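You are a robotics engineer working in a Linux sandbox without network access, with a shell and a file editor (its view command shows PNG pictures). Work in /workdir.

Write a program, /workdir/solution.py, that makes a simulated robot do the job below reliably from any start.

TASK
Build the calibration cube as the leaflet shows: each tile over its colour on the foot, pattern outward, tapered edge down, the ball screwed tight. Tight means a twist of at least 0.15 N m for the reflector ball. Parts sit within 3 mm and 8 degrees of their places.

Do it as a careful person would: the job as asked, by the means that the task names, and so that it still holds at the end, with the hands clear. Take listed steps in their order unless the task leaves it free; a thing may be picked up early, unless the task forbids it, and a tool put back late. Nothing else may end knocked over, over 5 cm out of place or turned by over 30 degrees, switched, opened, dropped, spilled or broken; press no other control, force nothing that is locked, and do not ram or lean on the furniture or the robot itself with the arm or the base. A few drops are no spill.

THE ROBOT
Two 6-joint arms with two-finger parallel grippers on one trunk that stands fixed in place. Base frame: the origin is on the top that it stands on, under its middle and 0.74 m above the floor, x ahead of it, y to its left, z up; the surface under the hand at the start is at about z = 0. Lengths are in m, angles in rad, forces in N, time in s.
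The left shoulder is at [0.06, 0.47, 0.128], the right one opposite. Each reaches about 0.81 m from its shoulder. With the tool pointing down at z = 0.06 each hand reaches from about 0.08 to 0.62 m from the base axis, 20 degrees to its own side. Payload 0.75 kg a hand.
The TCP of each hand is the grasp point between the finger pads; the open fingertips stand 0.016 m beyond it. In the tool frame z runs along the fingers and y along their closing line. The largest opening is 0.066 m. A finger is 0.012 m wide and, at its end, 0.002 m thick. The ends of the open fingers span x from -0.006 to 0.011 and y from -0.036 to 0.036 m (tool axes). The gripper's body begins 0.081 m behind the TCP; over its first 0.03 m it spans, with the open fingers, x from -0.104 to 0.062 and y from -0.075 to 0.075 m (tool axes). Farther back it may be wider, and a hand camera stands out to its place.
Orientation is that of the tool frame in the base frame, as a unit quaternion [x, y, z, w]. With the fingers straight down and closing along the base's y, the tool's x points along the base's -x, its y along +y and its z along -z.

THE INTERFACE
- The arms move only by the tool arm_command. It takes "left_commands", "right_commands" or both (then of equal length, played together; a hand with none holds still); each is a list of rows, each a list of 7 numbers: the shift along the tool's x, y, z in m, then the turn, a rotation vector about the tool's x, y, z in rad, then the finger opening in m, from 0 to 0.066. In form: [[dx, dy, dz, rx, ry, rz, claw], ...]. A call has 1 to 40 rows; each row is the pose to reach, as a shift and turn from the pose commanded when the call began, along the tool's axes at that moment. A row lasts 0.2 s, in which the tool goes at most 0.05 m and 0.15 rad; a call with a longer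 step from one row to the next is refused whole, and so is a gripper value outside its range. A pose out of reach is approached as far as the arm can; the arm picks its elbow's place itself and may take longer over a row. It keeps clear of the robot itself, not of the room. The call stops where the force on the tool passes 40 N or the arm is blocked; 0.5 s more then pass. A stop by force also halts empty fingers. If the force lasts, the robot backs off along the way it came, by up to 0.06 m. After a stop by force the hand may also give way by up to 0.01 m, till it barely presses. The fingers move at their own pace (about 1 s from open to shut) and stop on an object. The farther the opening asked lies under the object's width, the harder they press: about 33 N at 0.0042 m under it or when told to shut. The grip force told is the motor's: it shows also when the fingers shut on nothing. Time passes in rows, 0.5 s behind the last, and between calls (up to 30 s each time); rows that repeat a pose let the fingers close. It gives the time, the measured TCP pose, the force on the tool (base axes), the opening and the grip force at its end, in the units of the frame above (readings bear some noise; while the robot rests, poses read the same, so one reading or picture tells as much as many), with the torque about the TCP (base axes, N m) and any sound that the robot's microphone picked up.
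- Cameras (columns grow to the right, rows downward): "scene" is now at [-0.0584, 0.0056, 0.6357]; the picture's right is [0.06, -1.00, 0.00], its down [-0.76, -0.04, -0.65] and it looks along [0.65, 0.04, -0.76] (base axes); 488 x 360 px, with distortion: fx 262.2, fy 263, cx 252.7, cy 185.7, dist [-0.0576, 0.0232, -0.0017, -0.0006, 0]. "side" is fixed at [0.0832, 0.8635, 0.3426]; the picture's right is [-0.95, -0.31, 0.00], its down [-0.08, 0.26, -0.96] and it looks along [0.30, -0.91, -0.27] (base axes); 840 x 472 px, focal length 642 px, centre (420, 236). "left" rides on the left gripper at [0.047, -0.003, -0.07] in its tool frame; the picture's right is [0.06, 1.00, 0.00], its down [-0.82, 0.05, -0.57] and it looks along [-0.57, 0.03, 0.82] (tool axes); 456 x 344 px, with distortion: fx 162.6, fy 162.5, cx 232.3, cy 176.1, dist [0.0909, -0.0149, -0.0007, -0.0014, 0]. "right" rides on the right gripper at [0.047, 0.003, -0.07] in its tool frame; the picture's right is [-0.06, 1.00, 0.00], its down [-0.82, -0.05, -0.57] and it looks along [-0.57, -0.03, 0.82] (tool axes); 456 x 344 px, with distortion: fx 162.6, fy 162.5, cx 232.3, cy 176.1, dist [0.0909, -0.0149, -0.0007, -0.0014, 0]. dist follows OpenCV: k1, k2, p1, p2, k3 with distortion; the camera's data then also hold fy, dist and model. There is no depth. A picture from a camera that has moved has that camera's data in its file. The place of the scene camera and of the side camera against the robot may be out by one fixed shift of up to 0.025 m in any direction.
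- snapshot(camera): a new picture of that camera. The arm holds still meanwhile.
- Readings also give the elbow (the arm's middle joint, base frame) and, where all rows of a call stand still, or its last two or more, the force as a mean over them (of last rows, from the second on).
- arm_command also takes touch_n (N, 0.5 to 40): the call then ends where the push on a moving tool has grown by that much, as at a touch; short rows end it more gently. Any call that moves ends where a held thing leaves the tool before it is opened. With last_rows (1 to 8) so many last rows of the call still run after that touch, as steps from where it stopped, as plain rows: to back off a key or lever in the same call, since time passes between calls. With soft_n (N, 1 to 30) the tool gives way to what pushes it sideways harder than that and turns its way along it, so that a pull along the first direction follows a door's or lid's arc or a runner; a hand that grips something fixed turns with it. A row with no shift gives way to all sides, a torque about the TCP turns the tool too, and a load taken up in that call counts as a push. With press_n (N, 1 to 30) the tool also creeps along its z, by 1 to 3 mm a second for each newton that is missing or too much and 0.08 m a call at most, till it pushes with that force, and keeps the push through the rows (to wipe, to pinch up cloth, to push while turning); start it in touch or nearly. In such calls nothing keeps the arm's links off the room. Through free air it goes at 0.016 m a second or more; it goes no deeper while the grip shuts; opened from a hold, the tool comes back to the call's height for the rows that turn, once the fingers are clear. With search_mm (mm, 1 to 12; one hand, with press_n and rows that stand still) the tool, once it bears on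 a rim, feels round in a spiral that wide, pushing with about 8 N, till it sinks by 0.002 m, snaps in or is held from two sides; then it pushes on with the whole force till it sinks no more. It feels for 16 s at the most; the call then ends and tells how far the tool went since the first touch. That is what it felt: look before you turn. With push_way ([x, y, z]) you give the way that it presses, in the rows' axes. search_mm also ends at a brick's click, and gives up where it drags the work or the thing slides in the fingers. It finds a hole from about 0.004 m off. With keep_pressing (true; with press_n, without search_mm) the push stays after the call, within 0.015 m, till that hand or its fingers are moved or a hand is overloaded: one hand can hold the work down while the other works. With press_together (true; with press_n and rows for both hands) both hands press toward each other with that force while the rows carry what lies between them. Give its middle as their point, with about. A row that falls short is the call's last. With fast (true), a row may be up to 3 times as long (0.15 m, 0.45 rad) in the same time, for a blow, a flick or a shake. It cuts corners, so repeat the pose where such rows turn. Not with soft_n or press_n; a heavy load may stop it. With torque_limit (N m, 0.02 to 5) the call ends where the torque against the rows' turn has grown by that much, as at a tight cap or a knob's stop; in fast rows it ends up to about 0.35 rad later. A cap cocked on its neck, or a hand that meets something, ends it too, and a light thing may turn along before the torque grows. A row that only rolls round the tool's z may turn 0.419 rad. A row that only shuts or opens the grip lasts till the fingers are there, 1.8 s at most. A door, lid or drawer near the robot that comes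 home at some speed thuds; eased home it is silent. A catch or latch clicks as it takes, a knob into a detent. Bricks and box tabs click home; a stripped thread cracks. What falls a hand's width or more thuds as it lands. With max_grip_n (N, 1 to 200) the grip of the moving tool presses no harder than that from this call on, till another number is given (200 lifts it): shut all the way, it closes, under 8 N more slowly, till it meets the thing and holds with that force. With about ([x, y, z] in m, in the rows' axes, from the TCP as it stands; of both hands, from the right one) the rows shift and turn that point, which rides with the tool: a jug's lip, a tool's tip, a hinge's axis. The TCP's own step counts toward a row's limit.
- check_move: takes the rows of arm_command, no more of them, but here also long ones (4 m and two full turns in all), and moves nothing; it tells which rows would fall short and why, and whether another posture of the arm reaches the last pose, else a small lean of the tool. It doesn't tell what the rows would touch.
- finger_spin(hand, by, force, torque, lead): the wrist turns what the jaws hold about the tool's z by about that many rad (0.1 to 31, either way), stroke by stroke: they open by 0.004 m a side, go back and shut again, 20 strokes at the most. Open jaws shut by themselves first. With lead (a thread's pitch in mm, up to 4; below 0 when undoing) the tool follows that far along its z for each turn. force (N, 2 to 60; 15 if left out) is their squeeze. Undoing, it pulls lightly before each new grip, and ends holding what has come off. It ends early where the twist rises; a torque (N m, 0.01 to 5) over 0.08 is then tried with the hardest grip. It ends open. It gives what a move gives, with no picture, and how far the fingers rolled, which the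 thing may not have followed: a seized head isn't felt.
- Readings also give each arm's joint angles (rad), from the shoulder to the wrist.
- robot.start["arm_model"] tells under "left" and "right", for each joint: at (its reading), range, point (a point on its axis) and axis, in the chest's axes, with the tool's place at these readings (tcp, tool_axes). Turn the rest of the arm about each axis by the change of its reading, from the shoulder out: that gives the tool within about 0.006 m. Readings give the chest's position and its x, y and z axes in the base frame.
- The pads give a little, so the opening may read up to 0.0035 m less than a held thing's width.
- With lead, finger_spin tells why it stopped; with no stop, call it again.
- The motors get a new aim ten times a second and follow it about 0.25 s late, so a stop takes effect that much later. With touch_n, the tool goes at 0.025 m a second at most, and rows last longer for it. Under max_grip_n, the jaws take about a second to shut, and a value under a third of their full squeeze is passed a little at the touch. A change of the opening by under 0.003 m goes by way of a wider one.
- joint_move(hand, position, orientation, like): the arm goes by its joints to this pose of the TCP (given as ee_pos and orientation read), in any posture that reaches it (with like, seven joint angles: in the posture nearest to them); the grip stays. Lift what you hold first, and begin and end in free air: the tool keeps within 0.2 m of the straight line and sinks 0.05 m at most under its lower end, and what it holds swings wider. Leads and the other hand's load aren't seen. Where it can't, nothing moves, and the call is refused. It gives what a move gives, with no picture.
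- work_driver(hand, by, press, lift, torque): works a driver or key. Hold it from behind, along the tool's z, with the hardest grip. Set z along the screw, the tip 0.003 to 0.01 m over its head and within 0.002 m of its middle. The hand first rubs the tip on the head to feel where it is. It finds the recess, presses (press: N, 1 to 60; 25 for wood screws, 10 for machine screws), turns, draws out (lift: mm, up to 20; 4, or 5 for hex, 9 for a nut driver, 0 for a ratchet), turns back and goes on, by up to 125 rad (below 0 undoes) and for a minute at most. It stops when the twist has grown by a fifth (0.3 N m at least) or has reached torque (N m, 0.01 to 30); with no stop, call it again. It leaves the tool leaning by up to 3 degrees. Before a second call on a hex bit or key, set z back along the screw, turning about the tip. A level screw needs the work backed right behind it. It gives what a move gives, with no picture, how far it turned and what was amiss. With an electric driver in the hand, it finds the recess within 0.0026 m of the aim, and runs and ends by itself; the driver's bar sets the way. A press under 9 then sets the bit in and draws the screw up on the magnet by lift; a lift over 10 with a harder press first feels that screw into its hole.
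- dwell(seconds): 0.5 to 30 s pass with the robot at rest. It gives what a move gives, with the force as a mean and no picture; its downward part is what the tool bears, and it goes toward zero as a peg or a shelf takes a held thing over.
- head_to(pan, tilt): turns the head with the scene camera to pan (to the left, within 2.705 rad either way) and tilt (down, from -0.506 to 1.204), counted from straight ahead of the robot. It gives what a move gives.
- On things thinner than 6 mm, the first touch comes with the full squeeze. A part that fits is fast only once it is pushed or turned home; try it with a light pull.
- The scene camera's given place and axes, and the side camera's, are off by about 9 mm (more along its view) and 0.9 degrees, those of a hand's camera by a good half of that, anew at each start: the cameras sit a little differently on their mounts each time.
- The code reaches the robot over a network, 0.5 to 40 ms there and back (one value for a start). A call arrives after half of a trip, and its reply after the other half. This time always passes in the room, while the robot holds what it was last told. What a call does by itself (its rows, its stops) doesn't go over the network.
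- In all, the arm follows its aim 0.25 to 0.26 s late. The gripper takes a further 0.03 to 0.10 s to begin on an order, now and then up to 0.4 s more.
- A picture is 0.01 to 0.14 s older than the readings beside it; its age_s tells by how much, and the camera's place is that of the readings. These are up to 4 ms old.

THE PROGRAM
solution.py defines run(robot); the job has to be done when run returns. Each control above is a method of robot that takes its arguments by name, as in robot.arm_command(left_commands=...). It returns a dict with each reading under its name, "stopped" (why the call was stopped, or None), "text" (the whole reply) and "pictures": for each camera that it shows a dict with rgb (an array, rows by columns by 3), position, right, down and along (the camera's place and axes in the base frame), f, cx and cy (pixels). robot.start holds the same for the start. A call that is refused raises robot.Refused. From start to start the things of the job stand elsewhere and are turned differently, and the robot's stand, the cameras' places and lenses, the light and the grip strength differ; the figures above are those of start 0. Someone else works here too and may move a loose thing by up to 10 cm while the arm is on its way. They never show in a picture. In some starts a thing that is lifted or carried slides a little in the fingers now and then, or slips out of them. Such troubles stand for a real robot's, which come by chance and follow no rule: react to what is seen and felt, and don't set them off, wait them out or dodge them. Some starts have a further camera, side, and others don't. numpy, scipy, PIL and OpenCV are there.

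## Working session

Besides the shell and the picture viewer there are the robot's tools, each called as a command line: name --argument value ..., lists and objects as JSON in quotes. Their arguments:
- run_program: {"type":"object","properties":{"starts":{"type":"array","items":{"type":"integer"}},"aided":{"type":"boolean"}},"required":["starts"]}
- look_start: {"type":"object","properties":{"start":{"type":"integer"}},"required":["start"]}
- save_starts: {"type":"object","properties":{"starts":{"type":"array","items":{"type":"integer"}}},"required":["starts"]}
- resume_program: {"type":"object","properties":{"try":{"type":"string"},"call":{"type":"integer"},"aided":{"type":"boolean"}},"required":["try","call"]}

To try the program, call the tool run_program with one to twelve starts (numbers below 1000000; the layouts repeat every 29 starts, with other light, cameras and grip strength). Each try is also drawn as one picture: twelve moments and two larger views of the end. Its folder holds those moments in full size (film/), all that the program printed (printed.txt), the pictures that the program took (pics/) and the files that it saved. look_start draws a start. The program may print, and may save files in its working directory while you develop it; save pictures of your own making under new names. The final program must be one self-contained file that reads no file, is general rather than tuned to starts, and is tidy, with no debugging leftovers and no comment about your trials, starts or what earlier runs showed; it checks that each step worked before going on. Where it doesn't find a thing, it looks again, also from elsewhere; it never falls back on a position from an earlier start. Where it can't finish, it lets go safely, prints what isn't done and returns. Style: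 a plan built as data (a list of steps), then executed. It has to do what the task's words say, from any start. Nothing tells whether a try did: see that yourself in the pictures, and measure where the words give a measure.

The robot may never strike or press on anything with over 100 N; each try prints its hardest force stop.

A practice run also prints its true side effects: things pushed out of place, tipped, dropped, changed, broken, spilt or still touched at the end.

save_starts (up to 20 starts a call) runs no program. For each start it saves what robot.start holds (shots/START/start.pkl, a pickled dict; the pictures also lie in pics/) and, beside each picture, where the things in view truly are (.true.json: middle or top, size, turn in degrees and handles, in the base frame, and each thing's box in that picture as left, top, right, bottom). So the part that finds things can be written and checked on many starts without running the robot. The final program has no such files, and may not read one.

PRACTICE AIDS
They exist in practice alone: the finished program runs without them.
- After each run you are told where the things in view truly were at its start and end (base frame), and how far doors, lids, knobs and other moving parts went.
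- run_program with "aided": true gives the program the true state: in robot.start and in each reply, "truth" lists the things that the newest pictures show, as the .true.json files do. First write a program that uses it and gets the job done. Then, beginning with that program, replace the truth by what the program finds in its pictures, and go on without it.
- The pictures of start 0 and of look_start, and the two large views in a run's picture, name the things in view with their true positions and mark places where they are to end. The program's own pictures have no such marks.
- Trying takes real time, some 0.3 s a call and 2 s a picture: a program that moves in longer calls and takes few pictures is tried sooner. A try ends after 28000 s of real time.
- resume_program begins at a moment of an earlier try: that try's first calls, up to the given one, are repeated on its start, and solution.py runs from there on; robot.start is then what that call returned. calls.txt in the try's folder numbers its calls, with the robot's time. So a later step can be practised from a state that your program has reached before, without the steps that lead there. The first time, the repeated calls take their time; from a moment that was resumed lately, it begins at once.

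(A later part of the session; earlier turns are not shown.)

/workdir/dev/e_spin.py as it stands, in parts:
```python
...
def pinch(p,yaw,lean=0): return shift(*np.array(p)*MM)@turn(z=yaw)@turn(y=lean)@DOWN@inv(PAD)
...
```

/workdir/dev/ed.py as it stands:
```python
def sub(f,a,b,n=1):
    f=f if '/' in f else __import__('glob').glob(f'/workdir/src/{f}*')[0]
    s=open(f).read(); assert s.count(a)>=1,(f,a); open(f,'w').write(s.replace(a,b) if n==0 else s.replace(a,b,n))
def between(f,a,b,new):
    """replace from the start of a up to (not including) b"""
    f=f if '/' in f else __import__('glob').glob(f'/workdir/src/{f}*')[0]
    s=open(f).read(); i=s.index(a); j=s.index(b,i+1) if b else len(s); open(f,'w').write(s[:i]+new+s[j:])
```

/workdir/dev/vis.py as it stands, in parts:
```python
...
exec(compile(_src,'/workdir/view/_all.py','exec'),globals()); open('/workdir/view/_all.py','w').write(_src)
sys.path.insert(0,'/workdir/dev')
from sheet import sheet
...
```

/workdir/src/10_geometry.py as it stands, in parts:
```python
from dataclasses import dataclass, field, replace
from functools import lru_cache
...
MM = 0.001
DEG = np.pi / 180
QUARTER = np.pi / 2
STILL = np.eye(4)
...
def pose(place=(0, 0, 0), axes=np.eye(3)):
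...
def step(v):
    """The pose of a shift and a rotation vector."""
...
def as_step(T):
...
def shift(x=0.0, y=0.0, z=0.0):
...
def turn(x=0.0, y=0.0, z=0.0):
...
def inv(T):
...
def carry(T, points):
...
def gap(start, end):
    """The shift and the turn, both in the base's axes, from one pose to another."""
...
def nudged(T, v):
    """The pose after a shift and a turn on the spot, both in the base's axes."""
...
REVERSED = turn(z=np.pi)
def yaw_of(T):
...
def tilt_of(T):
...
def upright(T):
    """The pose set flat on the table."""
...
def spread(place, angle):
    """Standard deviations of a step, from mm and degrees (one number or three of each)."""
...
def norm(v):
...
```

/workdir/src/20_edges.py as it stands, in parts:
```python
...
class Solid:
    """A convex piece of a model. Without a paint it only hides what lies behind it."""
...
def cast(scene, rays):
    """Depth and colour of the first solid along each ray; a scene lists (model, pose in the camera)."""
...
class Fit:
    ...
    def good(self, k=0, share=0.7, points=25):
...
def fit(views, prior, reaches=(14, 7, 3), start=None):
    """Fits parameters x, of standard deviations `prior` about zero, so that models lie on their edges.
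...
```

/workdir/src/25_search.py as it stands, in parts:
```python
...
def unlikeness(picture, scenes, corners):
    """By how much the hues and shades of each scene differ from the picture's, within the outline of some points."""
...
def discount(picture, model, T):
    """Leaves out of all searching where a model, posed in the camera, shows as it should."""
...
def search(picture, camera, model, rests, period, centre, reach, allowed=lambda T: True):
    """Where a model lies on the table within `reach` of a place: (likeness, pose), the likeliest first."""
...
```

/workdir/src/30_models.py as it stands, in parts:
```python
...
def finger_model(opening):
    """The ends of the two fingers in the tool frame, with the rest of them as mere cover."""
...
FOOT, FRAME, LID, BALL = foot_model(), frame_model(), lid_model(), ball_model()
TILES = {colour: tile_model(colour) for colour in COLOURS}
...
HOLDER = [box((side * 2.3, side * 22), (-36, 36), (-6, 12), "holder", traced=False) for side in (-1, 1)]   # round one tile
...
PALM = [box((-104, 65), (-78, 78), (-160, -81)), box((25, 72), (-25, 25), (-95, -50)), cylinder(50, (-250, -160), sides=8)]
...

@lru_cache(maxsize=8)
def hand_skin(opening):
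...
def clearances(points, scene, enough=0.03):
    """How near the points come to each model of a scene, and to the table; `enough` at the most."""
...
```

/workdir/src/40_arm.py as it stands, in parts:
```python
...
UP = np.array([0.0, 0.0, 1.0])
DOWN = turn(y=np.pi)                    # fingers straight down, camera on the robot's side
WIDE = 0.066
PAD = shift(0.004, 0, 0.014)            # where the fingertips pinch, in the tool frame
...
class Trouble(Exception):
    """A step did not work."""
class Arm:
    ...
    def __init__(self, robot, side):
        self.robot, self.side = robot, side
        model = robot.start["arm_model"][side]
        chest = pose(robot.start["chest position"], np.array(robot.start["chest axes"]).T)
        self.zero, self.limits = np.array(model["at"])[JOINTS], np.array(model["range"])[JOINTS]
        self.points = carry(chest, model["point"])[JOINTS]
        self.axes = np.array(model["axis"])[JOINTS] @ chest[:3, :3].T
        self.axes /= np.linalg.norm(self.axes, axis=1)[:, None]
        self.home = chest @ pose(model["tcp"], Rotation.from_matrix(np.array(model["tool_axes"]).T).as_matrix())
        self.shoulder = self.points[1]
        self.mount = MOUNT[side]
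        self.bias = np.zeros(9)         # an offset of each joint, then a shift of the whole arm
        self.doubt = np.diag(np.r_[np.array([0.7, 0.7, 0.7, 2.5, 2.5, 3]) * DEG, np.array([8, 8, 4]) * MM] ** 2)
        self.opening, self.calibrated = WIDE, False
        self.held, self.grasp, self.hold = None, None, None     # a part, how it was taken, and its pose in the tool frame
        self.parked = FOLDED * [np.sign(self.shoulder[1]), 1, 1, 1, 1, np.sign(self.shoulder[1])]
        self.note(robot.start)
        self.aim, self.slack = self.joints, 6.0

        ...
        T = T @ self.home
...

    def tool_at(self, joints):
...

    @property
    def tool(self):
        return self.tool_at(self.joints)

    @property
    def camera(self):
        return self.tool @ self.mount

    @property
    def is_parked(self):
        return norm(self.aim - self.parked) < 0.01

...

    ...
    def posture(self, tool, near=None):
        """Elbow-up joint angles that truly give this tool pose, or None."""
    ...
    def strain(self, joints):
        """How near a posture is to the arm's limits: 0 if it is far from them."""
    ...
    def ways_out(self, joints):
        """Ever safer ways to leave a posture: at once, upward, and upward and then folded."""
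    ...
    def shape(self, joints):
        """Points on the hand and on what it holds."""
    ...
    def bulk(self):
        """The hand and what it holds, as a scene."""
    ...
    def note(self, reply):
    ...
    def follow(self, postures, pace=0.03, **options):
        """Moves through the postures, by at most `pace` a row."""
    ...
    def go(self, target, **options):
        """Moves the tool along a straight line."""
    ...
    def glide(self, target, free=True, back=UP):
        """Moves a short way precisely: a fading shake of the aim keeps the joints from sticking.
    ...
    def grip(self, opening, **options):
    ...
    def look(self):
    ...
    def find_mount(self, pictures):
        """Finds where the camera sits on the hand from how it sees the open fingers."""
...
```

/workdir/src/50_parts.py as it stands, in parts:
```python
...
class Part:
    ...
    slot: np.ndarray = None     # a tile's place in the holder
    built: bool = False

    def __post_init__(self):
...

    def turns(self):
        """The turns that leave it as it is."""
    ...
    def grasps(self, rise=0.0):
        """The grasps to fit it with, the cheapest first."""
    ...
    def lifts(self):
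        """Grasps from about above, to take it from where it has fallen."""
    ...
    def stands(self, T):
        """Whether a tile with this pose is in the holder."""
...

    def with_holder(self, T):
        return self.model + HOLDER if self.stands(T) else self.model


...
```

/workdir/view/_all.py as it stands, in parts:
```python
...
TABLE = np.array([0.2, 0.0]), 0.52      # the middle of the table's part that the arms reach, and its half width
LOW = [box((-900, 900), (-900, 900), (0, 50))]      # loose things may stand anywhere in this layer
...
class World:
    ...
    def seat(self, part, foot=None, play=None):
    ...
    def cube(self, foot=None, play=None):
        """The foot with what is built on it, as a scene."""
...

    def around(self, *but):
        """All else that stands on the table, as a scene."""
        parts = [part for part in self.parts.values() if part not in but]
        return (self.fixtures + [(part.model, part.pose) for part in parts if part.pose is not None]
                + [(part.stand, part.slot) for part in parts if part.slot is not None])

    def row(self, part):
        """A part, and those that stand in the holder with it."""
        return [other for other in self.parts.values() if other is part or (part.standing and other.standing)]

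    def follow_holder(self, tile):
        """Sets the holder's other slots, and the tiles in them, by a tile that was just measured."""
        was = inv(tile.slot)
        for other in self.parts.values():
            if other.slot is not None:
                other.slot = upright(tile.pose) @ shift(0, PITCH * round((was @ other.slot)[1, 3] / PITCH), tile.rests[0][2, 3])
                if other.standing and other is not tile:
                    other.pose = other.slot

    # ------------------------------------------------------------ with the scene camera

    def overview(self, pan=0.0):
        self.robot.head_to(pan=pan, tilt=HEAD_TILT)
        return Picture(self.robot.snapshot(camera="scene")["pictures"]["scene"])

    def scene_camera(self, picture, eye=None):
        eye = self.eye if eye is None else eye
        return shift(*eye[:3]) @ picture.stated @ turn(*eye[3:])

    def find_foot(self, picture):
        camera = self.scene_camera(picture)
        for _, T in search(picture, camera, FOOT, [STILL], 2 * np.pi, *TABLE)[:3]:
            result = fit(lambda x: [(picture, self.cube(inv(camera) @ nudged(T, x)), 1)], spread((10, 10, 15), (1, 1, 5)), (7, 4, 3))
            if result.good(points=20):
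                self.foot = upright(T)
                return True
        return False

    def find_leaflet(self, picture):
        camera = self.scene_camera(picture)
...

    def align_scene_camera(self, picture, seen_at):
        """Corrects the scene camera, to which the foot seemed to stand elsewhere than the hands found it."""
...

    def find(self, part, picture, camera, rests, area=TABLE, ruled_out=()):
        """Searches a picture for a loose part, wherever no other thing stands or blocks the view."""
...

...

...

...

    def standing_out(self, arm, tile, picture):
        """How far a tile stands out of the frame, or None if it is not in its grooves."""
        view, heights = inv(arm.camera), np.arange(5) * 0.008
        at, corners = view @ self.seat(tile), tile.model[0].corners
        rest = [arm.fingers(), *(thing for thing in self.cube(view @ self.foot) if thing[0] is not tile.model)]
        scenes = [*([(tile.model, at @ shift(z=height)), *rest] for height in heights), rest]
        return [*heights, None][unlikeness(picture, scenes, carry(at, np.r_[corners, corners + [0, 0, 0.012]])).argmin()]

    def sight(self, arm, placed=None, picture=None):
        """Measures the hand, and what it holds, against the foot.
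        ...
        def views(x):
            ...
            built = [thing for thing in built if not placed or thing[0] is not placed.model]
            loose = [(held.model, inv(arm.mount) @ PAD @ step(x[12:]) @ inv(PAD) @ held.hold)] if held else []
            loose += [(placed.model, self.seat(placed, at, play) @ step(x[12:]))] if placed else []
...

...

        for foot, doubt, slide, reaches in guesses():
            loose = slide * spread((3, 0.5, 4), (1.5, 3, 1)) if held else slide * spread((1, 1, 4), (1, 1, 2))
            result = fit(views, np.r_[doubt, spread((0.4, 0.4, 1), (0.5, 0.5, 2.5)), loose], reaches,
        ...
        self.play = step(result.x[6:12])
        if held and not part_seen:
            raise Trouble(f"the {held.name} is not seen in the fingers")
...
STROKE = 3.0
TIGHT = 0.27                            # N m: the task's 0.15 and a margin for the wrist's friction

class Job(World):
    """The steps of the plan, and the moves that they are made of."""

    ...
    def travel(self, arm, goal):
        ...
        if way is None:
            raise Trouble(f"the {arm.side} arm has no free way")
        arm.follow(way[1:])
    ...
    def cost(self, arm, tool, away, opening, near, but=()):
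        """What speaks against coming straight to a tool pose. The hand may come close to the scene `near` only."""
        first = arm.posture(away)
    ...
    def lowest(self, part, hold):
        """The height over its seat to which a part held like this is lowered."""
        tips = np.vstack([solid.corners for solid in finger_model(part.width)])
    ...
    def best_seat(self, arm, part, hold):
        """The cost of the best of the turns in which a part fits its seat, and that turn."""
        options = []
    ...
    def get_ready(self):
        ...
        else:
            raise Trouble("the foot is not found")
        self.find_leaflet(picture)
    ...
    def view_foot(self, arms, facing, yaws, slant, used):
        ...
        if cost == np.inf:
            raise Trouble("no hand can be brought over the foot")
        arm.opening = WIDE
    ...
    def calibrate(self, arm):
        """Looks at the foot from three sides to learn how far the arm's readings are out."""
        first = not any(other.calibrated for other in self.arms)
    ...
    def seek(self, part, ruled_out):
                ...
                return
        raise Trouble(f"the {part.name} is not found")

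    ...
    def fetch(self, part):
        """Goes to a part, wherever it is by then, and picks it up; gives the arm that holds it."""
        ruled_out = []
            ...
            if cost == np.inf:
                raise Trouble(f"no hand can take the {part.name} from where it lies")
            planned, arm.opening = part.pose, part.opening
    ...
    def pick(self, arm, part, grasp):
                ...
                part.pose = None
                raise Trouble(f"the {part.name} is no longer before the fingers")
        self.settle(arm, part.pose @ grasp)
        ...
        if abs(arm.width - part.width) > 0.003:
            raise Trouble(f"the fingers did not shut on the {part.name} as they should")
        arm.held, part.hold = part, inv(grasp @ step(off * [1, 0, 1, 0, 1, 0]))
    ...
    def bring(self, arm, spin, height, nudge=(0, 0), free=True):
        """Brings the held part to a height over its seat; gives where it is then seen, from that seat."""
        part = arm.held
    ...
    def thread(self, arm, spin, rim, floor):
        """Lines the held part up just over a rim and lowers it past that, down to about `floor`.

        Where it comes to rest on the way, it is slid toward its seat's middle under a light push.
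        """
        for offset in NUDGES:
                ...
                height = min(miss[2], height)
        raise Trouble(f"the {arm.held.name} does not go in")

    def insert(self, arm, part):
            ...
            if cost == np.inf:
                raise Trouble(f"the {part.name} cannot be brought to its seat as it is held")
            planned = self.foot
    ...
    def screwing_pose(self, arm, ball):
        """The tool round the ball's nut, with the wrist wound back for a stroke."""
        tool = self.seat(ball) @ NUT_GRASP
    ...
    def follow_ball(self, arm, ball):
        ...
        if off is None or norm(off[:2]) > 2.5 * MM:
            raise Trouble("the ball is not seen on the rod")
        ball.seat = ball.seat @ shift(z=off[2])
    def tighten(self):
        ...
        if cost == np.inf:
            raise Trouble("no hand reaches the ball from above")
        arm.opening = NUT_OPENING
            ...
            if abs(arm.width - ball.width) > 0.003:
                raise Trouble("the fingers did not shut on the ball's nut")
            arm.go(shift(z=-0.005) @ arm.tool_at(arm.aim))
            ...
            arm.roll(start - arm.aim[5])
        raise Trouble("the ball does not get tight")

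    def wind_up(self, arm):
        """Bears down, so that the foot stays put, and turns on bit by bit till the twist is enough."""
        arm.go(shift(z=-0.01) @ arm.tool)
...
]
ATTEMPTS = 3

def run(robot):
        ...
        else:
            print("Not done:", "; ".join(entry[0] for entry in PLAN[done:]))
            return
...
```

```bash
cd /workdir; python3 - <<'E'
import sys; sys.path.insert(0,'dev')
from ed import *
sub('30','@lru_cache(maxsize=8)','@lru_cache(maxsize=16)')
sub('40','''        self.held, self.grasp, self.hold = None, None, None     # a part, how it was taken, and its pose in the tool frame
''','''        self.held, self.grasp = None, None
''')
sub('40','''    @property
    def has_lost(self):''','''    @property
    def hold(self):
        """The pose of the held part in the tool frame."""
        return inv(self.grasp.tool)

    @hold.setter
    def hold(self, T):
        self.grasp = replace(self.grasp, tool=inv(T))

    @property
    def has_lost(self):''')
between('60','''    def around(self''','''    # ------------------------------------------------------------ with the scene''','''    def around(self, *but):
        """All else that stands on the table, as a scene."""
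        parts = self.parts.values()
        return (self.fixtures + [(part.model, part.pose) for part in parts if part.pose is not None and part not in but]
                + [(HOLDER, part.slot) for part in parts if part.slot is not None and not (part in but and part.standing)])

    def row(self, part):
        """A part, and those that stand in the holder with it."""
        return [other for other in self.parts.values() if other is part or (part.standing and other.standing)]

    def carrier(self, part):
        return next((arm for arm in self.arms if arm.held is part), None)

    def other(self, arm):
        return self.arms[arm is self.arms[0]]

    def follow_holder(self, tile):
        """Sets the holder's slots, and the other tiles in them, by a tile that was just measured."""
        was = inv(tile.pose if tile.slot is None else tile.slot)
        tile.slot = inv(was)
        for other in self.parts.values():
            if other.slot is not None:
                other.slot = upright(tile.pose) @ shift(0, PITCH * round((was @ other.slot)[1, 3] / PITCH), tile.rests[0][2, 3])
                if other.standing and other is not tile:
                    other.pose = other.slot

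''')
sub('50','''    def with_holder(self''','''    @property
    def standing(self):
        return self.stands(self.pose)

    def with_holder(self''')
between('60','''    def find_foot(''','''    def find_leaflet(''','''    def find_foot(self, picture):
        """Where the foot stands, roughly, or None."""
        camera = self.scene_camera(picture)
        for _, T in search(picture, camera, FOOT, [STILL], 2 * np.pi, *TABLE)[:3]:
            result = fit(lambda x: [(picture, self.cube(inv(camera) @ nudged(T, x)), 1)], spread((10, 10, 15), (1, 1, 5)), (7, 4, 3))
            if result.good(points=20):
                return upright(T)
        return None

''')
between('60','''    def find(self''','''    def standing_out(''','''    def candidates(self, part, picture, camera, rests, area=TABLE, least=0.4):
        """Poses in which a picture seems to show a loose part, the likeliest first."""
        view = inv(camera)
        others = [(model, view @ T) for model, T in self.cube()[1:] + self.around(part) if model is not HOLDER]
        discount(picture, FOOT, view @ self.foot)

        def allowed(T):
            place = carry(T, part.middle)
            seen = carry(view, [place])
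            return (np.abs(place[:2] - TABLE[0]).max() < TABLE[1] and cast(others, seen / seen[0, 2])[0][0] > seen[0, 2] + 0.01
                    and clearances(seen, others)[:-1].min() > 0.012)

        found = [hit for rest in rests for hit in search(picture, camera, part.with_holder(rest), [rest],
                                                         part.period if tilt_of(rest) < 0.5 else 2 * np.pi, *area, allowed)]
        return [T for likeness, T in sorted(found, key=lambda hit: -hit[0]) if likeness > least]

    # ------------------------------------------------------------ with a hand's camera

    def beside(self, arm, part):
        """What goes with a part wherever it is, in its axes: the holder, or the other hand's fingers."""
        giver = self.carrier(part)
        if giver in (None, arm):
            return []
        return [Solid(carry(giver.grasp.tool, solid.corners), solid.paint, False) for solid in giver.fingers()[0]]

    def measure(self, arm, part, picture, guesses, doubt, reaches=(14, 7, 3)):
        """Fits a part from guesses at its pose, the likeliest first; gives the best share of agreeing edges, and that pose."""
        view, fingers, best = inv(arm.camera), self.beside(arm, part), (0, None)
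        others = [arm.fingers(), *((model, view @ place) for model, place in self.cube() + self.around(part))]
        for T in guesses:
            result = fit(lambda x: [(picture, [(part.with_holder(T) + fingers, view @ nudged(T, x)), *others], 1)], doubt, reaches)
            if result.agreeing[0] >= 15 and result.share() > best[0] + 0.05:
                best = result.share(), nudged(T, result.x)
            if best[0] > 0.88:
                break
        return best

    def locate(self, arm, part, picture, guesses, doubt, least=0.7, reaches=(14, 7, 3)):
        """Measures a loose part that lies about as guessed; tells whether it is there."""
        share, T = self.measure(arm, part, picture, guesses, doubt, reaches)
        if share >= least:
            part.pose = T
            if part.standing:
                self.follow_holder(part)
        return share >= least

    def turned_right(self, arm, tile, picture, T):
        """A tile's pose, turned over if the picture shows it so; None if it is of another colour."""
        at = inv(arm.camera) @ T
        edge_on = abs(inv(at)[0, 3]) < 0.2 * norm(at[:3, 3])
        flips = [STILL] if edge_on else [STILL, REVERSED] if tile.stands(T) else [STILL, REVERSED, UPENDED, UPENDED @ REVERSED]
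        guesses = list(product(TILES.values(), flips))
        others = [arm.fingers(), (self.beside(arm, tile) + HOLDER * tile.stands(T), at)]
        errors = unlikeness(picture, [[(model, at @ flip), *others] for model, flip in guesses], carry(at, tile.model[0].corners))
        model, flip = guesses[np.argmin(errors * [1 if flip is STILL else 1.1 for _, flip in guesses])]
        return T @ flip if model is tile.model else None

    def confirm(self, arm, part, picture, guesses, doubt, least=0.7):
        """Measures a part from rough guesses; a tile must also be of its colour, and may lie the other way round."""
        reaches = (14, 7, 3) if doubt[0] < 6 * MM else (30, 18, 10, 5, 3)
        if not part.is_tile or not guesses:
            return self.locate(arm, part, picture, guesses, doubt, least, reaches)
        share, T = self.measure(arm, part, picture, guesses, doubt, reaches)
        T = self.turned_right(arm, part, picture, T if share > 0.4 else guesses[0])
        if T is not None and self.carrier(part):
            self.carrier(part).hold = inv(self.carrier(part).tool) @ T
        return T is not None and self.locate(arm, part, picture, [T], spread(3, (1, 1, 3)), least)

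    def spot(self, arm, part):
        """Finds a part at or near the place where it is thought to be, and measures it."""
        picture, T = arm.look(), part.pose
        if self.carrier(part):
            ways = [arm.camera[:3, :2] @ way * 0.01 for way in product((0, -1, 1), repeat=2)]
            return self.confirm(arm, part, picture, [shift(*way) @ T for way in ways], spread(7, 3), least=0.5)
        sway = 1 if tilt_of(T) < 0.1 else part.sway
        rest, doubt = min(part.rests, key=lambda rest: norm(rest[2, :3] - T[2, :3])), spread((5, 5, 4), (sway, sway, 6))
        return self.confirm(arm, part, picture, [T], doubt) or self.confirm(
            arm, part, picture, self.candidates(part, picture, arm.camera, [rest], (carry(T, part.middle)[:2], 0.03))[:1], doubt)

    def identify(self, arm, part, place):
        """Finds how a part lies at a place: flat on the table or, failing that, propped on something."""
        picture = arm.look()
        guesses = self.candidates(part, picture, arm.camera, part.rests, (place[:2], 0.04), least=0.25)[:4]
        if self.confirm(arm, part, picture, guesses, spread((4, 4, 2), (0.7, 0.7, 6)), least=0.8):
            return True
        tips = [turn(), *(turn(0.4 * np.cos(way), 0.4 * np.sin(way)) for way in np.arange(6) * np.pi / 3)]
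        guesses = [shift(*carry(T, part.middle) + 0.008 * UP) @ tip @ shift(*-carry(T, part.middle)) @ T
                   for tip, T in product(tips, guesses)]
        return self.confirm(arm, part, picture, guesses, spread(8, (3 * part.sway, 3 * part.sway, 9)))

    def check_hold(self, arm):
        """Finds how a part sits in the fingers, even if it has slid or swung; tells whether it is seen there."""
        part, T = arm.held, arm.tool @ arm.hold
        guesses = [shift(z=-slide) @ arm.tool @ PAD @ turn(y=swing * part.sway * DEG) @ inv(PAD) @ arm.hold
                   for swing in (0, 4, -4, 8, -8, 12, -12, 16, -16) for slide in (0, 0.006, 0.012)]
        share, seen = self.measure(arm, part, arm.look(), guesses, spread(2, part.sway))
        if share > 0.4 and (norm(gap(T, seen)[:3]) > 0.002 or norm(gap(T, seen)[3:]) > 3 * DEG):
            arm.hold = inv(arm.tool) @ seen
        return share > 0.4

''')
sub('60','''        """What goes with a part wherever it is, in its axes: the holder, or the other hand's fingers."""''','''        """The other hand's fingers in a part's axes, if they hold it."""''')
sub('60','''step(x[12:]) @ inv(PAD) @ held.hold)] if held''','''step(x[12:]) @ inv(PAD) @ arm.hold)] if held''')
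sub('60','''spread((3, 0.5, 4), (1.5, 3, 1)) if held''','''spread((3, 0.5, 4), np.array([0.5, 1, 0.33]) * held.sway) if held''')
between('60','''        if held and not part_seen:''',None,'''        if held and not result.good(1, 0.4, 12):
            raise Trouble(f"the {held.name} is not seen in the fingers")
        if held:
            arm.hold = PAD @ step(result.x[12:]) @ inv(PAD) @ arm.hold
        return result.x[12:] if placed and result.good(1, 0.5, 12) else None
''')
sub('30','''PITCH = ''','''UPENDED = shift(z=0.05) @ turn(x=np.pi)     # a tile end for end
PITCH = ''')
sub('50','''    built: bool = False
''','''    near_seat: bool = False     # it was last known to be over its seat
    built: bool = False
''')
E
cat > src/70_job.py <<'E'


# ---------------------------------------------------------------- choosing moves

APPROACH = 0.07                         # the hand comes to a part from this far back along its fingers
PASSING = 30                            # the cost of passing a part from hand to hand
NOTHING = (np.inf, None, None)


def cheapest(options):
    """Of some (cost, ..., ...) the one that costs least."""
    return min(options, key=lambda option: option[0], default=NOTHING)


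class Planner(World):
    """Chooses arms, grasps and ways. A cost of infinity stands for what cannot be done."""

    def __init__(self, robot):
        super().__init__(robot)
        self.tried = []                 # tool poses at which a grasp was tried

    def cost(self, arm, tool, away, opening, near=(), but=()):
        """What speaks against coming straight to a tool pose. The hand may come close to the scene `near` only."""
        first = arm.posture(away)
        last = None if first is None else arm.posture(tool, first)
        if last is None:
            return np.inf
        points = np.vstack([carry(nudged(tool, share * gap(tool, away)), hand_skin(opening)) for share in (0, 0.3, 1)])
        others = self.around(*but) + ([] if any(model is FOOT for model, _ in near) else self.cube())
        room = clearances(points, others, 0.02)[:-1]
        if room.min() < 0.003 or clearances(points, near, 0.002).min() < -0.001:
            return np.inf
        return max(arm.strain(first), arm.strain(last)) + ((0.02 - room.min()) / 0.007) ** 2

    def lowest(self, part, grasp):
        """The height over its seat to which a part held like this is lowered."""
        tips = np.vstack([solid.corners for solid in finger_model(grasp.width)])
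        return max(part.guard - carry(grasp.tool, tips)[:, 2].min(), -0.003)

    def best_seat(self, arm, part, grasp):
        """The cost of the best of the turns in which a part fits its seat, and that turn."""
        low, options = shift(z=max(self.lowest(part, grasp), 0)), []
        for spin in part.turns():
            tool = self.seat(part) @ spin @ grasp.tool
            options.append((self.cost(arm, low @ tool, shift(z=part.over) @ tool, grasp.opening, self.cube(), [part]), spin))
        return cheapest(options)

    def best_taking(self, giver, part, held):
        """The cost of the best grasp by which the other hand can take a part over and fit it, and that grasp."""
        hand = [(finger_model(held.width) + finger_model(held.opening), held.tool), (PALM, held.tool)]
        best = np.inf, None
        for rise in (0, 0.004, 0.007) if part.is_tile else (0,):
            for grasp in part.grasps(rise):
                if grasp.cost + rise / 0.002 >= best[0]:
                    break
                points = carry(grasp.tool, np.vstack([hand_skin(grasp.width), hand_skin(grasp.opening)]))
                if (clearances(points, hand)[:2] > (0.002, 0.028)).all():
                    cost = grasp.cost + rise / 0.002 + self.best_seat(self.other(giver), part, grasp)[0]
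                    best = cheapest([best, (cost, grasp)])
        return best

    def best_meeting(self, giver, part, grasp):
        """The pose in which a held part is best offered to the other hand, or None."""
        taker = self.other(giver)
        left, right = (giver.grasp, grasp) if giver.side == "left" else (grasp, giver.grasp)
        across, up = right.tool[:3, 2] - left.tool[:3, 2], 0.02 * grasp.tool[:3, 0] - right.tool[:3, 2] - left.tool[:3, 2]
        axes = Rotation.align_vectors([across, up], np.eye(3)[1:], [1e3, 1])[0].as_matrix()
        level, best = inv(pose(carry(part.pinch.tool, (0, 0, 0)), axes)), (np.inf, None)
        for z, roll, yaw, x, y in product((0.2, 0.27), (0, 30, 60, 90), (0, 20, -20), (0.22, 0.3, 0.38), (0.16, -0.16, 0.08, -0.08, 0)):
            T = shift(x, y, z) @ turn(z=yaw * DEG) @ turn(y=-roll * DEG) @ level
            cost = 30 * (z - 0.2) + roll / 30 + 30 * max(0.16 - norm(self.foot[:2, 3] - (x, y)), 0)
            for arm, each in ((giver, giver.grasp), (taker, grasp)):
                if cost < best[0]:
                    cost += self.cost(arm, T @ each.tool, T @ each.tool @ shift(z=-APPROACH), each.opening, but=[part])
            best = cheapest([best, (cost, T)])
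        return best[1]

    def best_pick(self, part, grasps, setting):
        """The cost, arm and grasp of the best way to pick a part up, given the cost setting(arm, part, grasp) of what follows."""
        best, near = NOTHING, [(part.with_holder(part.pose), part.pose)]
        for grasp, arm in product(grasps, self.arms):
            tool = part.pose @ grasp.tool
            cost = grasp.cost + 4 * sum(norm(gap(tool, T) / spread(15, 6)) < 1 for T in self.tried)
            if cost < best[0] and tilt_of(tool @ DOWN) < 75 * DEG:
                cost += self.cost(arm, tool, tool @ shift(z=-APPROACH), grasp.opening, near, self.row(part))
                if cost < best[0]:
                    best = cheapest([best, (cost + setting(arm, part, grasp)[0], arm, grasp)])
        return best

    def choose(self, part):
        """The arm and the grasp for a loose part: one to fit it with if that can be had, else one to pass it on."""
        cost, arm, grasp = self.best_pick(part, part.grasps(), self.best_seat)
        if cost > PASSING:
            passing, *way = self.best_pick(part, part.lifts(), self.best_taking)
            cost, arm, grasp = cheapest([(cost, arm, grasp), (passing + PASSING, *way)])
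        if cost == np.inf:
            part.pose = None
            raise Trouble(f"no hand can take the {part.name} from where it lies")
        return arm, grasp

    def best_view(self, over, yaws, slant, heights, used, arms):
        """The cost, arm and tool pose of the best view down on a place: toward its x axis and unlike the views used."""
        options = []
        for arm, yaw, lean, height in product(arms, yaws, (0, 15, 30), heights):
            tool = upright(over) @ turn(z=(yaw + 180) * DEG) @ turn(y=-lean * DEG) @ shift(z=height + lean * MM) @ DOWN
            joints = arm.posture(tool)
            if joints is not None:
                sameness = sum(np.exp(-norm(gap(tool, other)[3:]) / 0.5) for other in used)
                options.append((self.cost(arm, tool, tool, WIDE) + abs(lean - slant) / 15 + 6 * sameness + 30 * height
                                + norm(joints - arm.aim) / 5 + 2 * arm.is_parked, arm, tool))
        return cheapest(options)

    def best_rest(self, arm):
        """A tool pose that lays the held part on a free place of the table, or None."""
        part, scene, options = arm.held, self.cube() + self.around(arm.held), []
        for rest, spin, yaw, x, y in product(part.rests, part.turns()[:4], range(0, 360, 45), (0.15, 0.25, 0.35), (0.08, 0.18, 0.28)):
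            T = shift(x, y * np.sign(arm.shoulder[1]), 0.003) @ turn(z=yaw * DEG) @ rest @ spin
            tool = T @ arm.grasp.tool
            if tilt_of(tool @ DOWN) < 65 * DEG:
                crowding = 0.08 - clearances(carry(T, part.skin), scene, 0.08)[:-1].min()
                options.append((self.cost(arm, tool, shift(z=0.06) @ tool, arm.grasp.opening, but=[part])
                                + (crowding / 0.01) ** 2 + 10 * tilt_of(rest), tool))
        cost, tool = cheapest(options)[:2]
        return tool if cost < np.inf else None

    def best_way(self, arm, goal):
        """The shortest of a few ways to a posture that keeps clear of everything."""
        scene = [*self.cube(), *self.around(arm.held), *self.other(arm).bulk(), (LOW, STILL)]

        def room(joints):
            return clearances(arm.shape(joints), scene)

        def clear(way):
            return all((room(joints) > needed).all() for start, end in zip(way, way[1:])
                       for joints in np.linspace(start, end, int(np.abs(end - start).max() / 0.06) + 2)[1:])

        needed = np.minimum(room(arm.aim), room(goal)) - 0.005
        outs = arm.ways_out(arm.aim)[int(room(arm.joints).min() < 0.02):]
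        ways = [[arm.aim, *out, *back[::-1], goal] for out, back in product(outs, arm.ways_out(goal))]
        ways.sort(key=lambda way: np.linalg.norm(np.diff(way, axis=0)[:, :5], axis=1).sum())
        way = next(filter(clear, ways), None)
        if way is None:
            raise Trouble(f"the {arm.side} arm has no free way")
        return way[1:]


# ---------------------------------------------------------------- the job

NUDGES = np.array([(0, 0), (0.6, 0), (-0.3, 0.5), (-0.3, -0.5)]) * MM
NUT_GRASP = shift(z=0.0065) @ DOWN @ shift(-0.001, 0, -0.014)      # the nut almost on the wrist's axis
NUT_OPENING = 0.036
STROKE = 3.0
TIGHT = 0.27                            # N m: the task's 0.15 and a margin for the wrist's friction
SCREWED_DOWN = 0.135                    # the ball's nut is lower than this when it bears on the lid


class Job(Planner):
    """The steps of the plan, and the moves that they are made of."""

    # ------------------------------------------------------------ getting about

    def park(self, arm):
        if not arm.is_parked:
            arm.follow(self.best_way(arm, arm.parked))

    def travel(self, arm, tool):
        """Takes a hand to a pose; the other one, if it is empty, gets out of the way first."""
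        if not self.other(arm).held:
            self.park(self.other(arm))
        goal = arm.posture(tool)
        if goal is None:
            raise Trouble(f"the {arm.side} arm cannot reach {tool[:3, 3].round(3)}")
        arm.follow(self.best_way(arm, goal))

    def view(self, over, yaws, slant, used, heights=(0.22,), arms=None):
        """Brings a hand's camera over a place; gives that arm, or None."""
        cost, arm, tool = self.best_view(over, yaws, slant, heights, used, arms or self.arms)
        if cost == np.inf:
            return None
        arm.opening = WIDE
        self.travel(arm, tool)
        used.append(tool)
        return arm

    def view_foot(self, facing, yaws, slant, used, arms=None):
        arm = self.view(shift(*self.foot[:3, 3]) @ turn(z=yaw_of(facing)), yaws, slant, used, arms=arms)
        if arm is None:
            raise Trouble("no hand can be brought over the foot")
        return arm

    def stand_clear(self):
        for arm in self.arms:
            self.park(arm)

    # ------------------------------------------------------------ finding things

    def get_ready(self):
        for arm in self.arms:
            arm.follow([*arm.ways_out(arm.aim)[-1], arm.parked])
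        for pan in (0, 0.4, -0.4):
            picture = self.overview(pan)
            self.foot = self.find_foot(picture)
            if self.foot is not None:
                break
        else:
            raise Trouble("the foot is not found")
        self.find_leaflet(picture)
        for arm in sorted(self.arms, key=lambda arm: norm(arm.shoulder - self.foot[:3, 3])):
            if not arm.calibrated:
                self.calibrate(arm)
                self.park(arm)
        picture = self.overview(pan)
        seen_at = self.find_foot(picture)
        if seen_at is not None:
            self.align_scene_camera(picture, seen_at)
        self.find_leaflet(picture)
        for part in self.parts.values():
            part.pose = next(iter(self.candidates(part, picture, self.scene_camera(picture), part.rests[:1], least=0.55)), None)
            part.slot = part.pose if part.standing else None

    def calibrate(self, arm):
        """Looks at the foot from three sides to learn how far the arm's readings are out."""
        first = not self.other(arm).calibrated
        arm.doubt[6:8, 6:8] += np.eye(2) * 0.03 ** 2 * first
        used, pictures = [], []
        for _ in range(3):
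            self.view_foot(self.foot, range(0, 360, 30), 0, used, [arm])
            pictures.append(arm.look())
            arm.find_mount(pictures)
            self.sight(arm, picture=pictures[-1])
        if first:
            self.foot = shift(*-arm.bias[6:8]) @ self.foot
            arm.bias[6:8] = 0
        arm.calibrated = True

    def leads(self, part):
        """Poses in which a part seems to lie: as the scene camera sees the table, and then as the hands do from all round."""
        for pan in (0, 0.6, -0.6):
            self.stand_clear()
            picture = self.overview(pan)
            foot = self.find_foot(picture)
            if foot is not None and norm(gap(self.foot, foot) / spread(20, 10)) > 1:
                self.foot = foot
            yield from self.candidates(part, picture, self.scene_camera(picture), part.rests)[:4]
        for arm, swing in product(self.arms, (0.5, 1.0, 1.5)):
            self.travel(arm, arm.tool_at(arm.parked + np.r_[np.sign(arm.shoulder[1]) * (swing + 0.18), 0, 0, 0, 0, -arm.parked[5]]))
            yield from self.candidates(part, arm.look(), arm.camera, part.rests, (carry(arm.camera, (0, 0, 0.4))[:2], 0.25))[:2]

    def seek(self, part):
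        """Follows up each lead to a part with a close look, until it is found."""
        examined = []
        for place in (carry(T, part.middle) for T in self.leads(part)):
            if all(norm(place - other) > 0.025 for other in examined):
                examined.append(place)
                outward = place - self.foot[:3, 3]
                over = shift(*place) @ turn(z=np.arctan2(outward[1], outward[0]))
                yaws, used = range(-60, 61, 30) if norm(outward) < 0.12 else range(0, 360, 30), []
                for _ in range(2 if len(examined) == 1 else 1):
                    arm = self.view(over, yaws, 15, used, (0.1, 0.15, 0.21))
                    if arm and self.identify(arm, part, place):
                        return
        raise Trouble(f"the {part.name} is not found")

    # ------------------------------------------------------------ picking up and putting down

    def approach(self, arm, part, grasp):
        """Brings a hand before a part and looks at it; tells whether it lies as the grasp was planned for."""
        planned, arm.opening = part.pose, grasp.opening
        self.travel(arm, planned @ grasp.tool @ shift(z=-APPROACH))
        if not self.spot(arm, part):
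            part.pose = None
            return False
        part.pose = min((part.pose @ spin for spin in part.turns()), key=lambda T: norm(gap(planned, T)[3:]))
        moved = gap(planned, part.pose)
        return norm(moved[:3]) < 0.015 and norm(moved[3:]) < 15 * DEG

    def settle(self, arm, tool):
        for _ in range(4):
            arm.glide(tool, back=-tool[:3, 2])
            miss = norm(gap(tool, arm.tool)[:3] / (1, 1, 1.5))
            if miss < 1.5 * MM:
                return
        if miss > 3 * MM:
            raise Trouble(f"the {arm.side} hand does not get to its place")

    def take(self, arm, part, grasp):
        """Closes in on a part, measuring it on the way, and shuts the fingers on it."""
        self.tried.append(part.pose @ grasp.tool)
        for back, doubt in ((0.04, spread(2, 0.7)), (0.012, spread(1.5, 0.5))):
            tool = part.pose @ grasp.tool
            arm.glide(tool @ shift(z=-back), back=-tool[:3, 2])
            if not self.locate(arm, part, arm.look(), [part.pose], doubt, least=0.45):
                part.pose = None
                raise Trouble(f"the {part.name} is no longer before the fingers")
        tool = part.pose @ grasp.tool
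        self.settle(arm, tool)
        if grasp.passing:
            arm.glide(tool @ shift(z=0.002), free=False)
        off = as_step(inv(tool) @ arm.tool)
        arm.grip(0, max_grip_n=200)
        part.pose = None
        if abs(arm.width - grasp.width) > 0.003:
            arm.grip(grasp.opening)
            raise Trouble(f"the fingers did not shut on the {part.name} as they should")
        arm.held, arm.grasp = part, replace(grasp, tool=grasp.tool @ step(off * [1, 0, 1, 0, 1, 0]))

    def fetch(self, part):
        """Goes to a part, wherever it is by then, and picks it up; gives the arm that holds it."""
        for _ in range(6):
            if part.pose is None:
                self.seek(part)
            arm, grasp = self.choose(part)
            if self.approach(arm, part, grasp):
                self.take(arm, part, grasp)
                arm.glide(shift(z=0.025) @ arm.tool, free=False)
                arm.go(shift(z=0.035) @ arm.tool, pace=0.012)
                return arm
        raise Trouble(f"the {part.name} is not where it seems to be")

    def hand_over(self, giver):
        """Passes a part to the other hand, which takes it as it is to be fitted; gives that arm."""
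        part, taker = giver.held, self.other(giver)
        for _ in range(3):
            grasp = self.best_taking(giver, part, giver.grasp)[1]
            meeting = grasp and self.best_meeting(giver, part, grasp)
            if meeting is None:
                break
            self.travel(giver, meeting @ giver.grasp.tool)
            if not self.check_hold(giver):
                break
            part.pose = giver.tool @ giver.hold
            if self.approach(taker, part, grasp):
                self.take(taker, part, grasp)
                self.let_go(giver)
                return taker
            part.pose = None
        self.set_down(giver)
        raise Trouble(f"the {part.name} cannot be passed to the other hand")

    def let_go(self, arm):
        arm.held = None
        arm.grip(arm.grasp.opening)
        arm.glide(arm.tool @ shift(z=-0.03), free=False)
        arm.follow(arm.ways_out(arm.aim)[1], pace=0.012)

    def set_down(self, arm):
        tool = self.best_rest(arm)
        if tool is None:
            raise Trouble(f"there is no free place for the {arm.held.name}")
        self.travel(arm, shift(z=0.06) @ tool)
        arm.go(tool, pace=0.005)
        self.let_go(arm)

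    # ------------------------------------------------------------ fitting

    def bring(self, arm, spin, height, nudge=(0, 0), free=True):
        """Brings the held part to a height over its seat; gives where it is then seen, from that seat."""
        part = arm.held
        arm.glide(shift(*nudge, height) @ self.seat(part) @ spin @ arm.grasp.tool, free)
        self.sight(arm)
        miss = gap(self.seat(part) @ spin, arm.tool @ arm.hold)
        if norm(miss[:2]) > 0.015:
            raise Trouble(f"the {part.name} is not over its seat")
        return miss

    def thread(self, arm, spin, rim, floor):
        """Lines the held part up just over a rim and lowers it past that, down to about `floor`.

        Where it comes to rest on the way, it is slid toward its seat's middle under a light push.
        """
        for offset in NUDGES:
            for _ in range(3):
                miss = self.bring(arm, spin, rim + 0.005, offset)
                if norm(miss[:2] - offset) < 0.8 * MM:
                    break
            height, nudge, stalls = min(miss[2], rim + 0.003), offset, 0
            while stalls < 5:
                miss = self.bring(arm, spin, max(height - 0.007, floor()), nudge, free=False)
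                if miss[2] < floor() + 0.0045:
                    return
                if miss[2] > height - 0.0015 or abs(miss[2] - rim) < 0.0012:
                    nudge, stalls = nudge + offset - miss[:2], stalls + 1
                height = min(miss[2], height)
        raise Trouble(f"the {arm.held.name} does not go in")

    def insert(self, arm, part):
        for _ in range(3):
            cost, spin = self.best_seat(arm, part, arm.grasp)
            if cost == np.inf:
                raise Trouble(f"the {part.name} cannot be brought to its seat as it is held")
            planned = self.foot
            self.travel(arm, shift(z=part.over) @ self.seat(part) @ spin @ arm.grasp.tool)
            part.near_seat = True
            self.sight(arm)
            if norm(gap(planned, self.foot)[:3]) < 0.01:
                break
        for height in np.arange(part.over - 0.01, part.rims[0] + 0.012, -0.04):
            self.bring(arm, spin, height)
        for rim, lower in zip(part.rims, part.rims[1:]):
            self.thread(arm, spin, rim, lambda: lower + 0.005)
        self.thread(arm, spin, part.rims[-1], lambda: self.lowest(part, arm.grasp))

    def is_seated(self, part):
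        """Looks whether a part sits as it should; a tile is looked at from the outside."""
        used = []
        for _ in range(2):
            arm = self.view_foot(self.seat(part), range(-60, 61, 30) if part.is_tile else range(0, 360, 30), 30, used)
            picture = arm.look()
            if part.is_tile:
                self.sight(arm, picture=picture)
                part.built = self.standing_out(arm, part, picture) == 0
            else:
                off = self.sight(arm, part, picture)
                part.built = off is not None and norm(off[:3]) < 2.5 * MM and norm(off[3:]) < 6 * DEG
            if part.built:
                return True
        guesses = [self.seat(part) @ shift(z=height) @ turn(z=yaw)
                   for height in part.rims for yaw in np.arange(0, min(part.period, QUARTER) - DEG, 15 * DEG)]
        part.near_seat = False
        if not part.is_tile:
            self.confirm(arm, part, picture, guesses, spread((3, 3, 6), (2 * part.sway, 2 * part.sway, 8)))
        return False

    def mount(self, name):
        """Fits a part, beginning from whatever state it is in."""
        part = self.parts[name]
        arm = self.carrier(part)
        if arm is None and part.near_seat and self.is_seated(part):
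            return
        arm = arm or self.fetch(part)
        if not self.check_hold(arm):
            self.set_down(arm)
            raise Trouble(f"the {name} is not seen in the fingers")
        if arm.grasp.passing or self.best_seat(arm, part, arm.grasp)[0] == np.inf:
            arm = self.hand_over(arm)
        self.insert(arm, part)
        self.let_go(arm)
        if not self.is_seated(part):
            raise Trouble(f"the {name} is not seen in its seat")

    # ------------------------------------------------------------ screwing

    def screwing_pose(self, arm, ball):
        """The tool round the ball's nut, with the wrist wound back for a stroke."""
        for yaw in (0, np.pi):
            joints = arm.posture(self.seat(ball) @ turn(z=yaw) @ NUT_GRASP)
            if joints is not None:
                return self.seat(ball) @ turn(z=yaw + joints[5] + STROKE / 2) @ NUT_GRASP
        raise Trouble(f"the {arm.side} hand does not reach the ball from above")

    def follow_ball(self, arm, ball):
        off = self.sight(arm, ball)
        if off is None or norm(off[:2]) > 2.5 * MM:
            raise Trouble("the ball is not seen on the rod")
        ball.seat = ball.seat @ shift(z=off[2])

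    def tighten(self):
        ball, options = self.parts["ball"], []
        for arm in self.arms:
            with suppress(Trouble):
                sweep = [self.screwing_pose(arm, ball) @ turn(z=angle) for angle in np.linspace(0, STROKE, 5)]
                options.append((max(self.cost(arm, T, shift(z=0.05) @ T, NUT_OPENING, self.cube()) for T in sweep), arm, sweep[0]))
        cost, arm, tool = cheapest(options)
        if cost == np.inf:
            raise Trouble("no hand reaches the ball from above")
        arm.opening, arm.grasp = NUT_OPENING, replace(ball.pinch, tool=NUT_GRASP, opening=NUT_OPENING)
        self.travel(arm, shift(z=0.05) @ tool)
        self.follow_ball(arm, ball)
        arm.glide(shift(z=0.04) @ self.screwing_pose(arm, ball))
        for _ in range(25):
            self.follow_ball(arm, ball)
            self.settle(arm, self.screwing_pose(arm, ball))
            arm.grip(0, max_grip_n=200)
            if abs(arm.width - arm.grasp.width) > 0.003:
                raise Trouble("the fingers did not shut on the ball's nut")
            arm.go(shift(z=-0.005) @ arm.tool_at(arm.aim))
            start = arm.aim[5]
            stopped = arm.roll(STROKE, torque_limit=0.2)
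            if stopped and ball.seat[2, 3] > SCREWED_DOWN:
                arm.roll(start - arm.aim[5] - 1)        # it binds too early: ease it back
            elif stopped and self.wind_up(arm):
                self.let_go(arm)
                self.is_seated(ball)
                return
            arm.grip(NUT_OPENING)
            arm.roll(start - arm.aim[5])
        raise Trouble("the ball does not get tight")

    def wind_up(self, arm):
        """Bears down, so that the foot stays put, and turns on bit by bit till the twist is enough."""
        arm.go(shift(z=-0.01) @ arm.tool)
        for _ in range(30):
            arm.roll(0.04, rest=3)
            if arm.reply[arm.side + "_torque"][2] > TIGHT:
                return True
        return False

    # ------------------------------------------------------------ after trouble

    def recover(self):
        """Lets things come to rest, and brings the hands out of whatever they were at."""
        reply = self.robot.dwell(seconds=1)
        for arm in sorted(self.arms, key=lambda arm: arm.held is not None):
            arm.note(reply)
            if arm.held:
                arm.held.pose = None
            if arm.has_lost:
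                arm.held = None
            if not arm.is_parked:
                with suppress(Trouble):
                    if not arm.held and arm.opening == 0:
                        arm.grip(arm.grasp.opening)
                    arm.go(shift(z=0.05) @ arm.tool if arm.held else arm.tool @ shift(z=-0.05), pace=0.005)

    def give_up(self):
        for arm in self.arms:
            with suppress(Trouble):
                if arm.held:
                    self.set_down(arm)
            with suppress(Trouble):
                if self.foot is not None:
                    self.park(arm)
E
python3 - <<'E'
import sys; sys.path.insert(0,'/workdir/dev')
from ed import *
sub('10','from dataclasses','from contextlib import suppress\nfrom dataclasses')
sub('80','ATTEMPTS = 3','ATTEMPTS = 6')
sub('80','''            print("Not done:"''','''            job.give_up()
            print("Not done:"''')
sub('70','''                self.let_go(arm)
                self.is_seated(ball)
                return''','''                self.let_go(arm)
                return''')
sub('60','''        at, corners = view @ self.seat(tile), tile.model[0].corners
        rest = [arm.fingers(), *(thing for thing in self.cube(view @ self.foot) if thing[0] is not tile.model)]
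''','''        at, corners = view @ self.seat(tile), tile.model[0].corners
        rest = [arm.fingers(), *self.cube(view @ self.foot)]
''')
E
```

```text
(no output)
```

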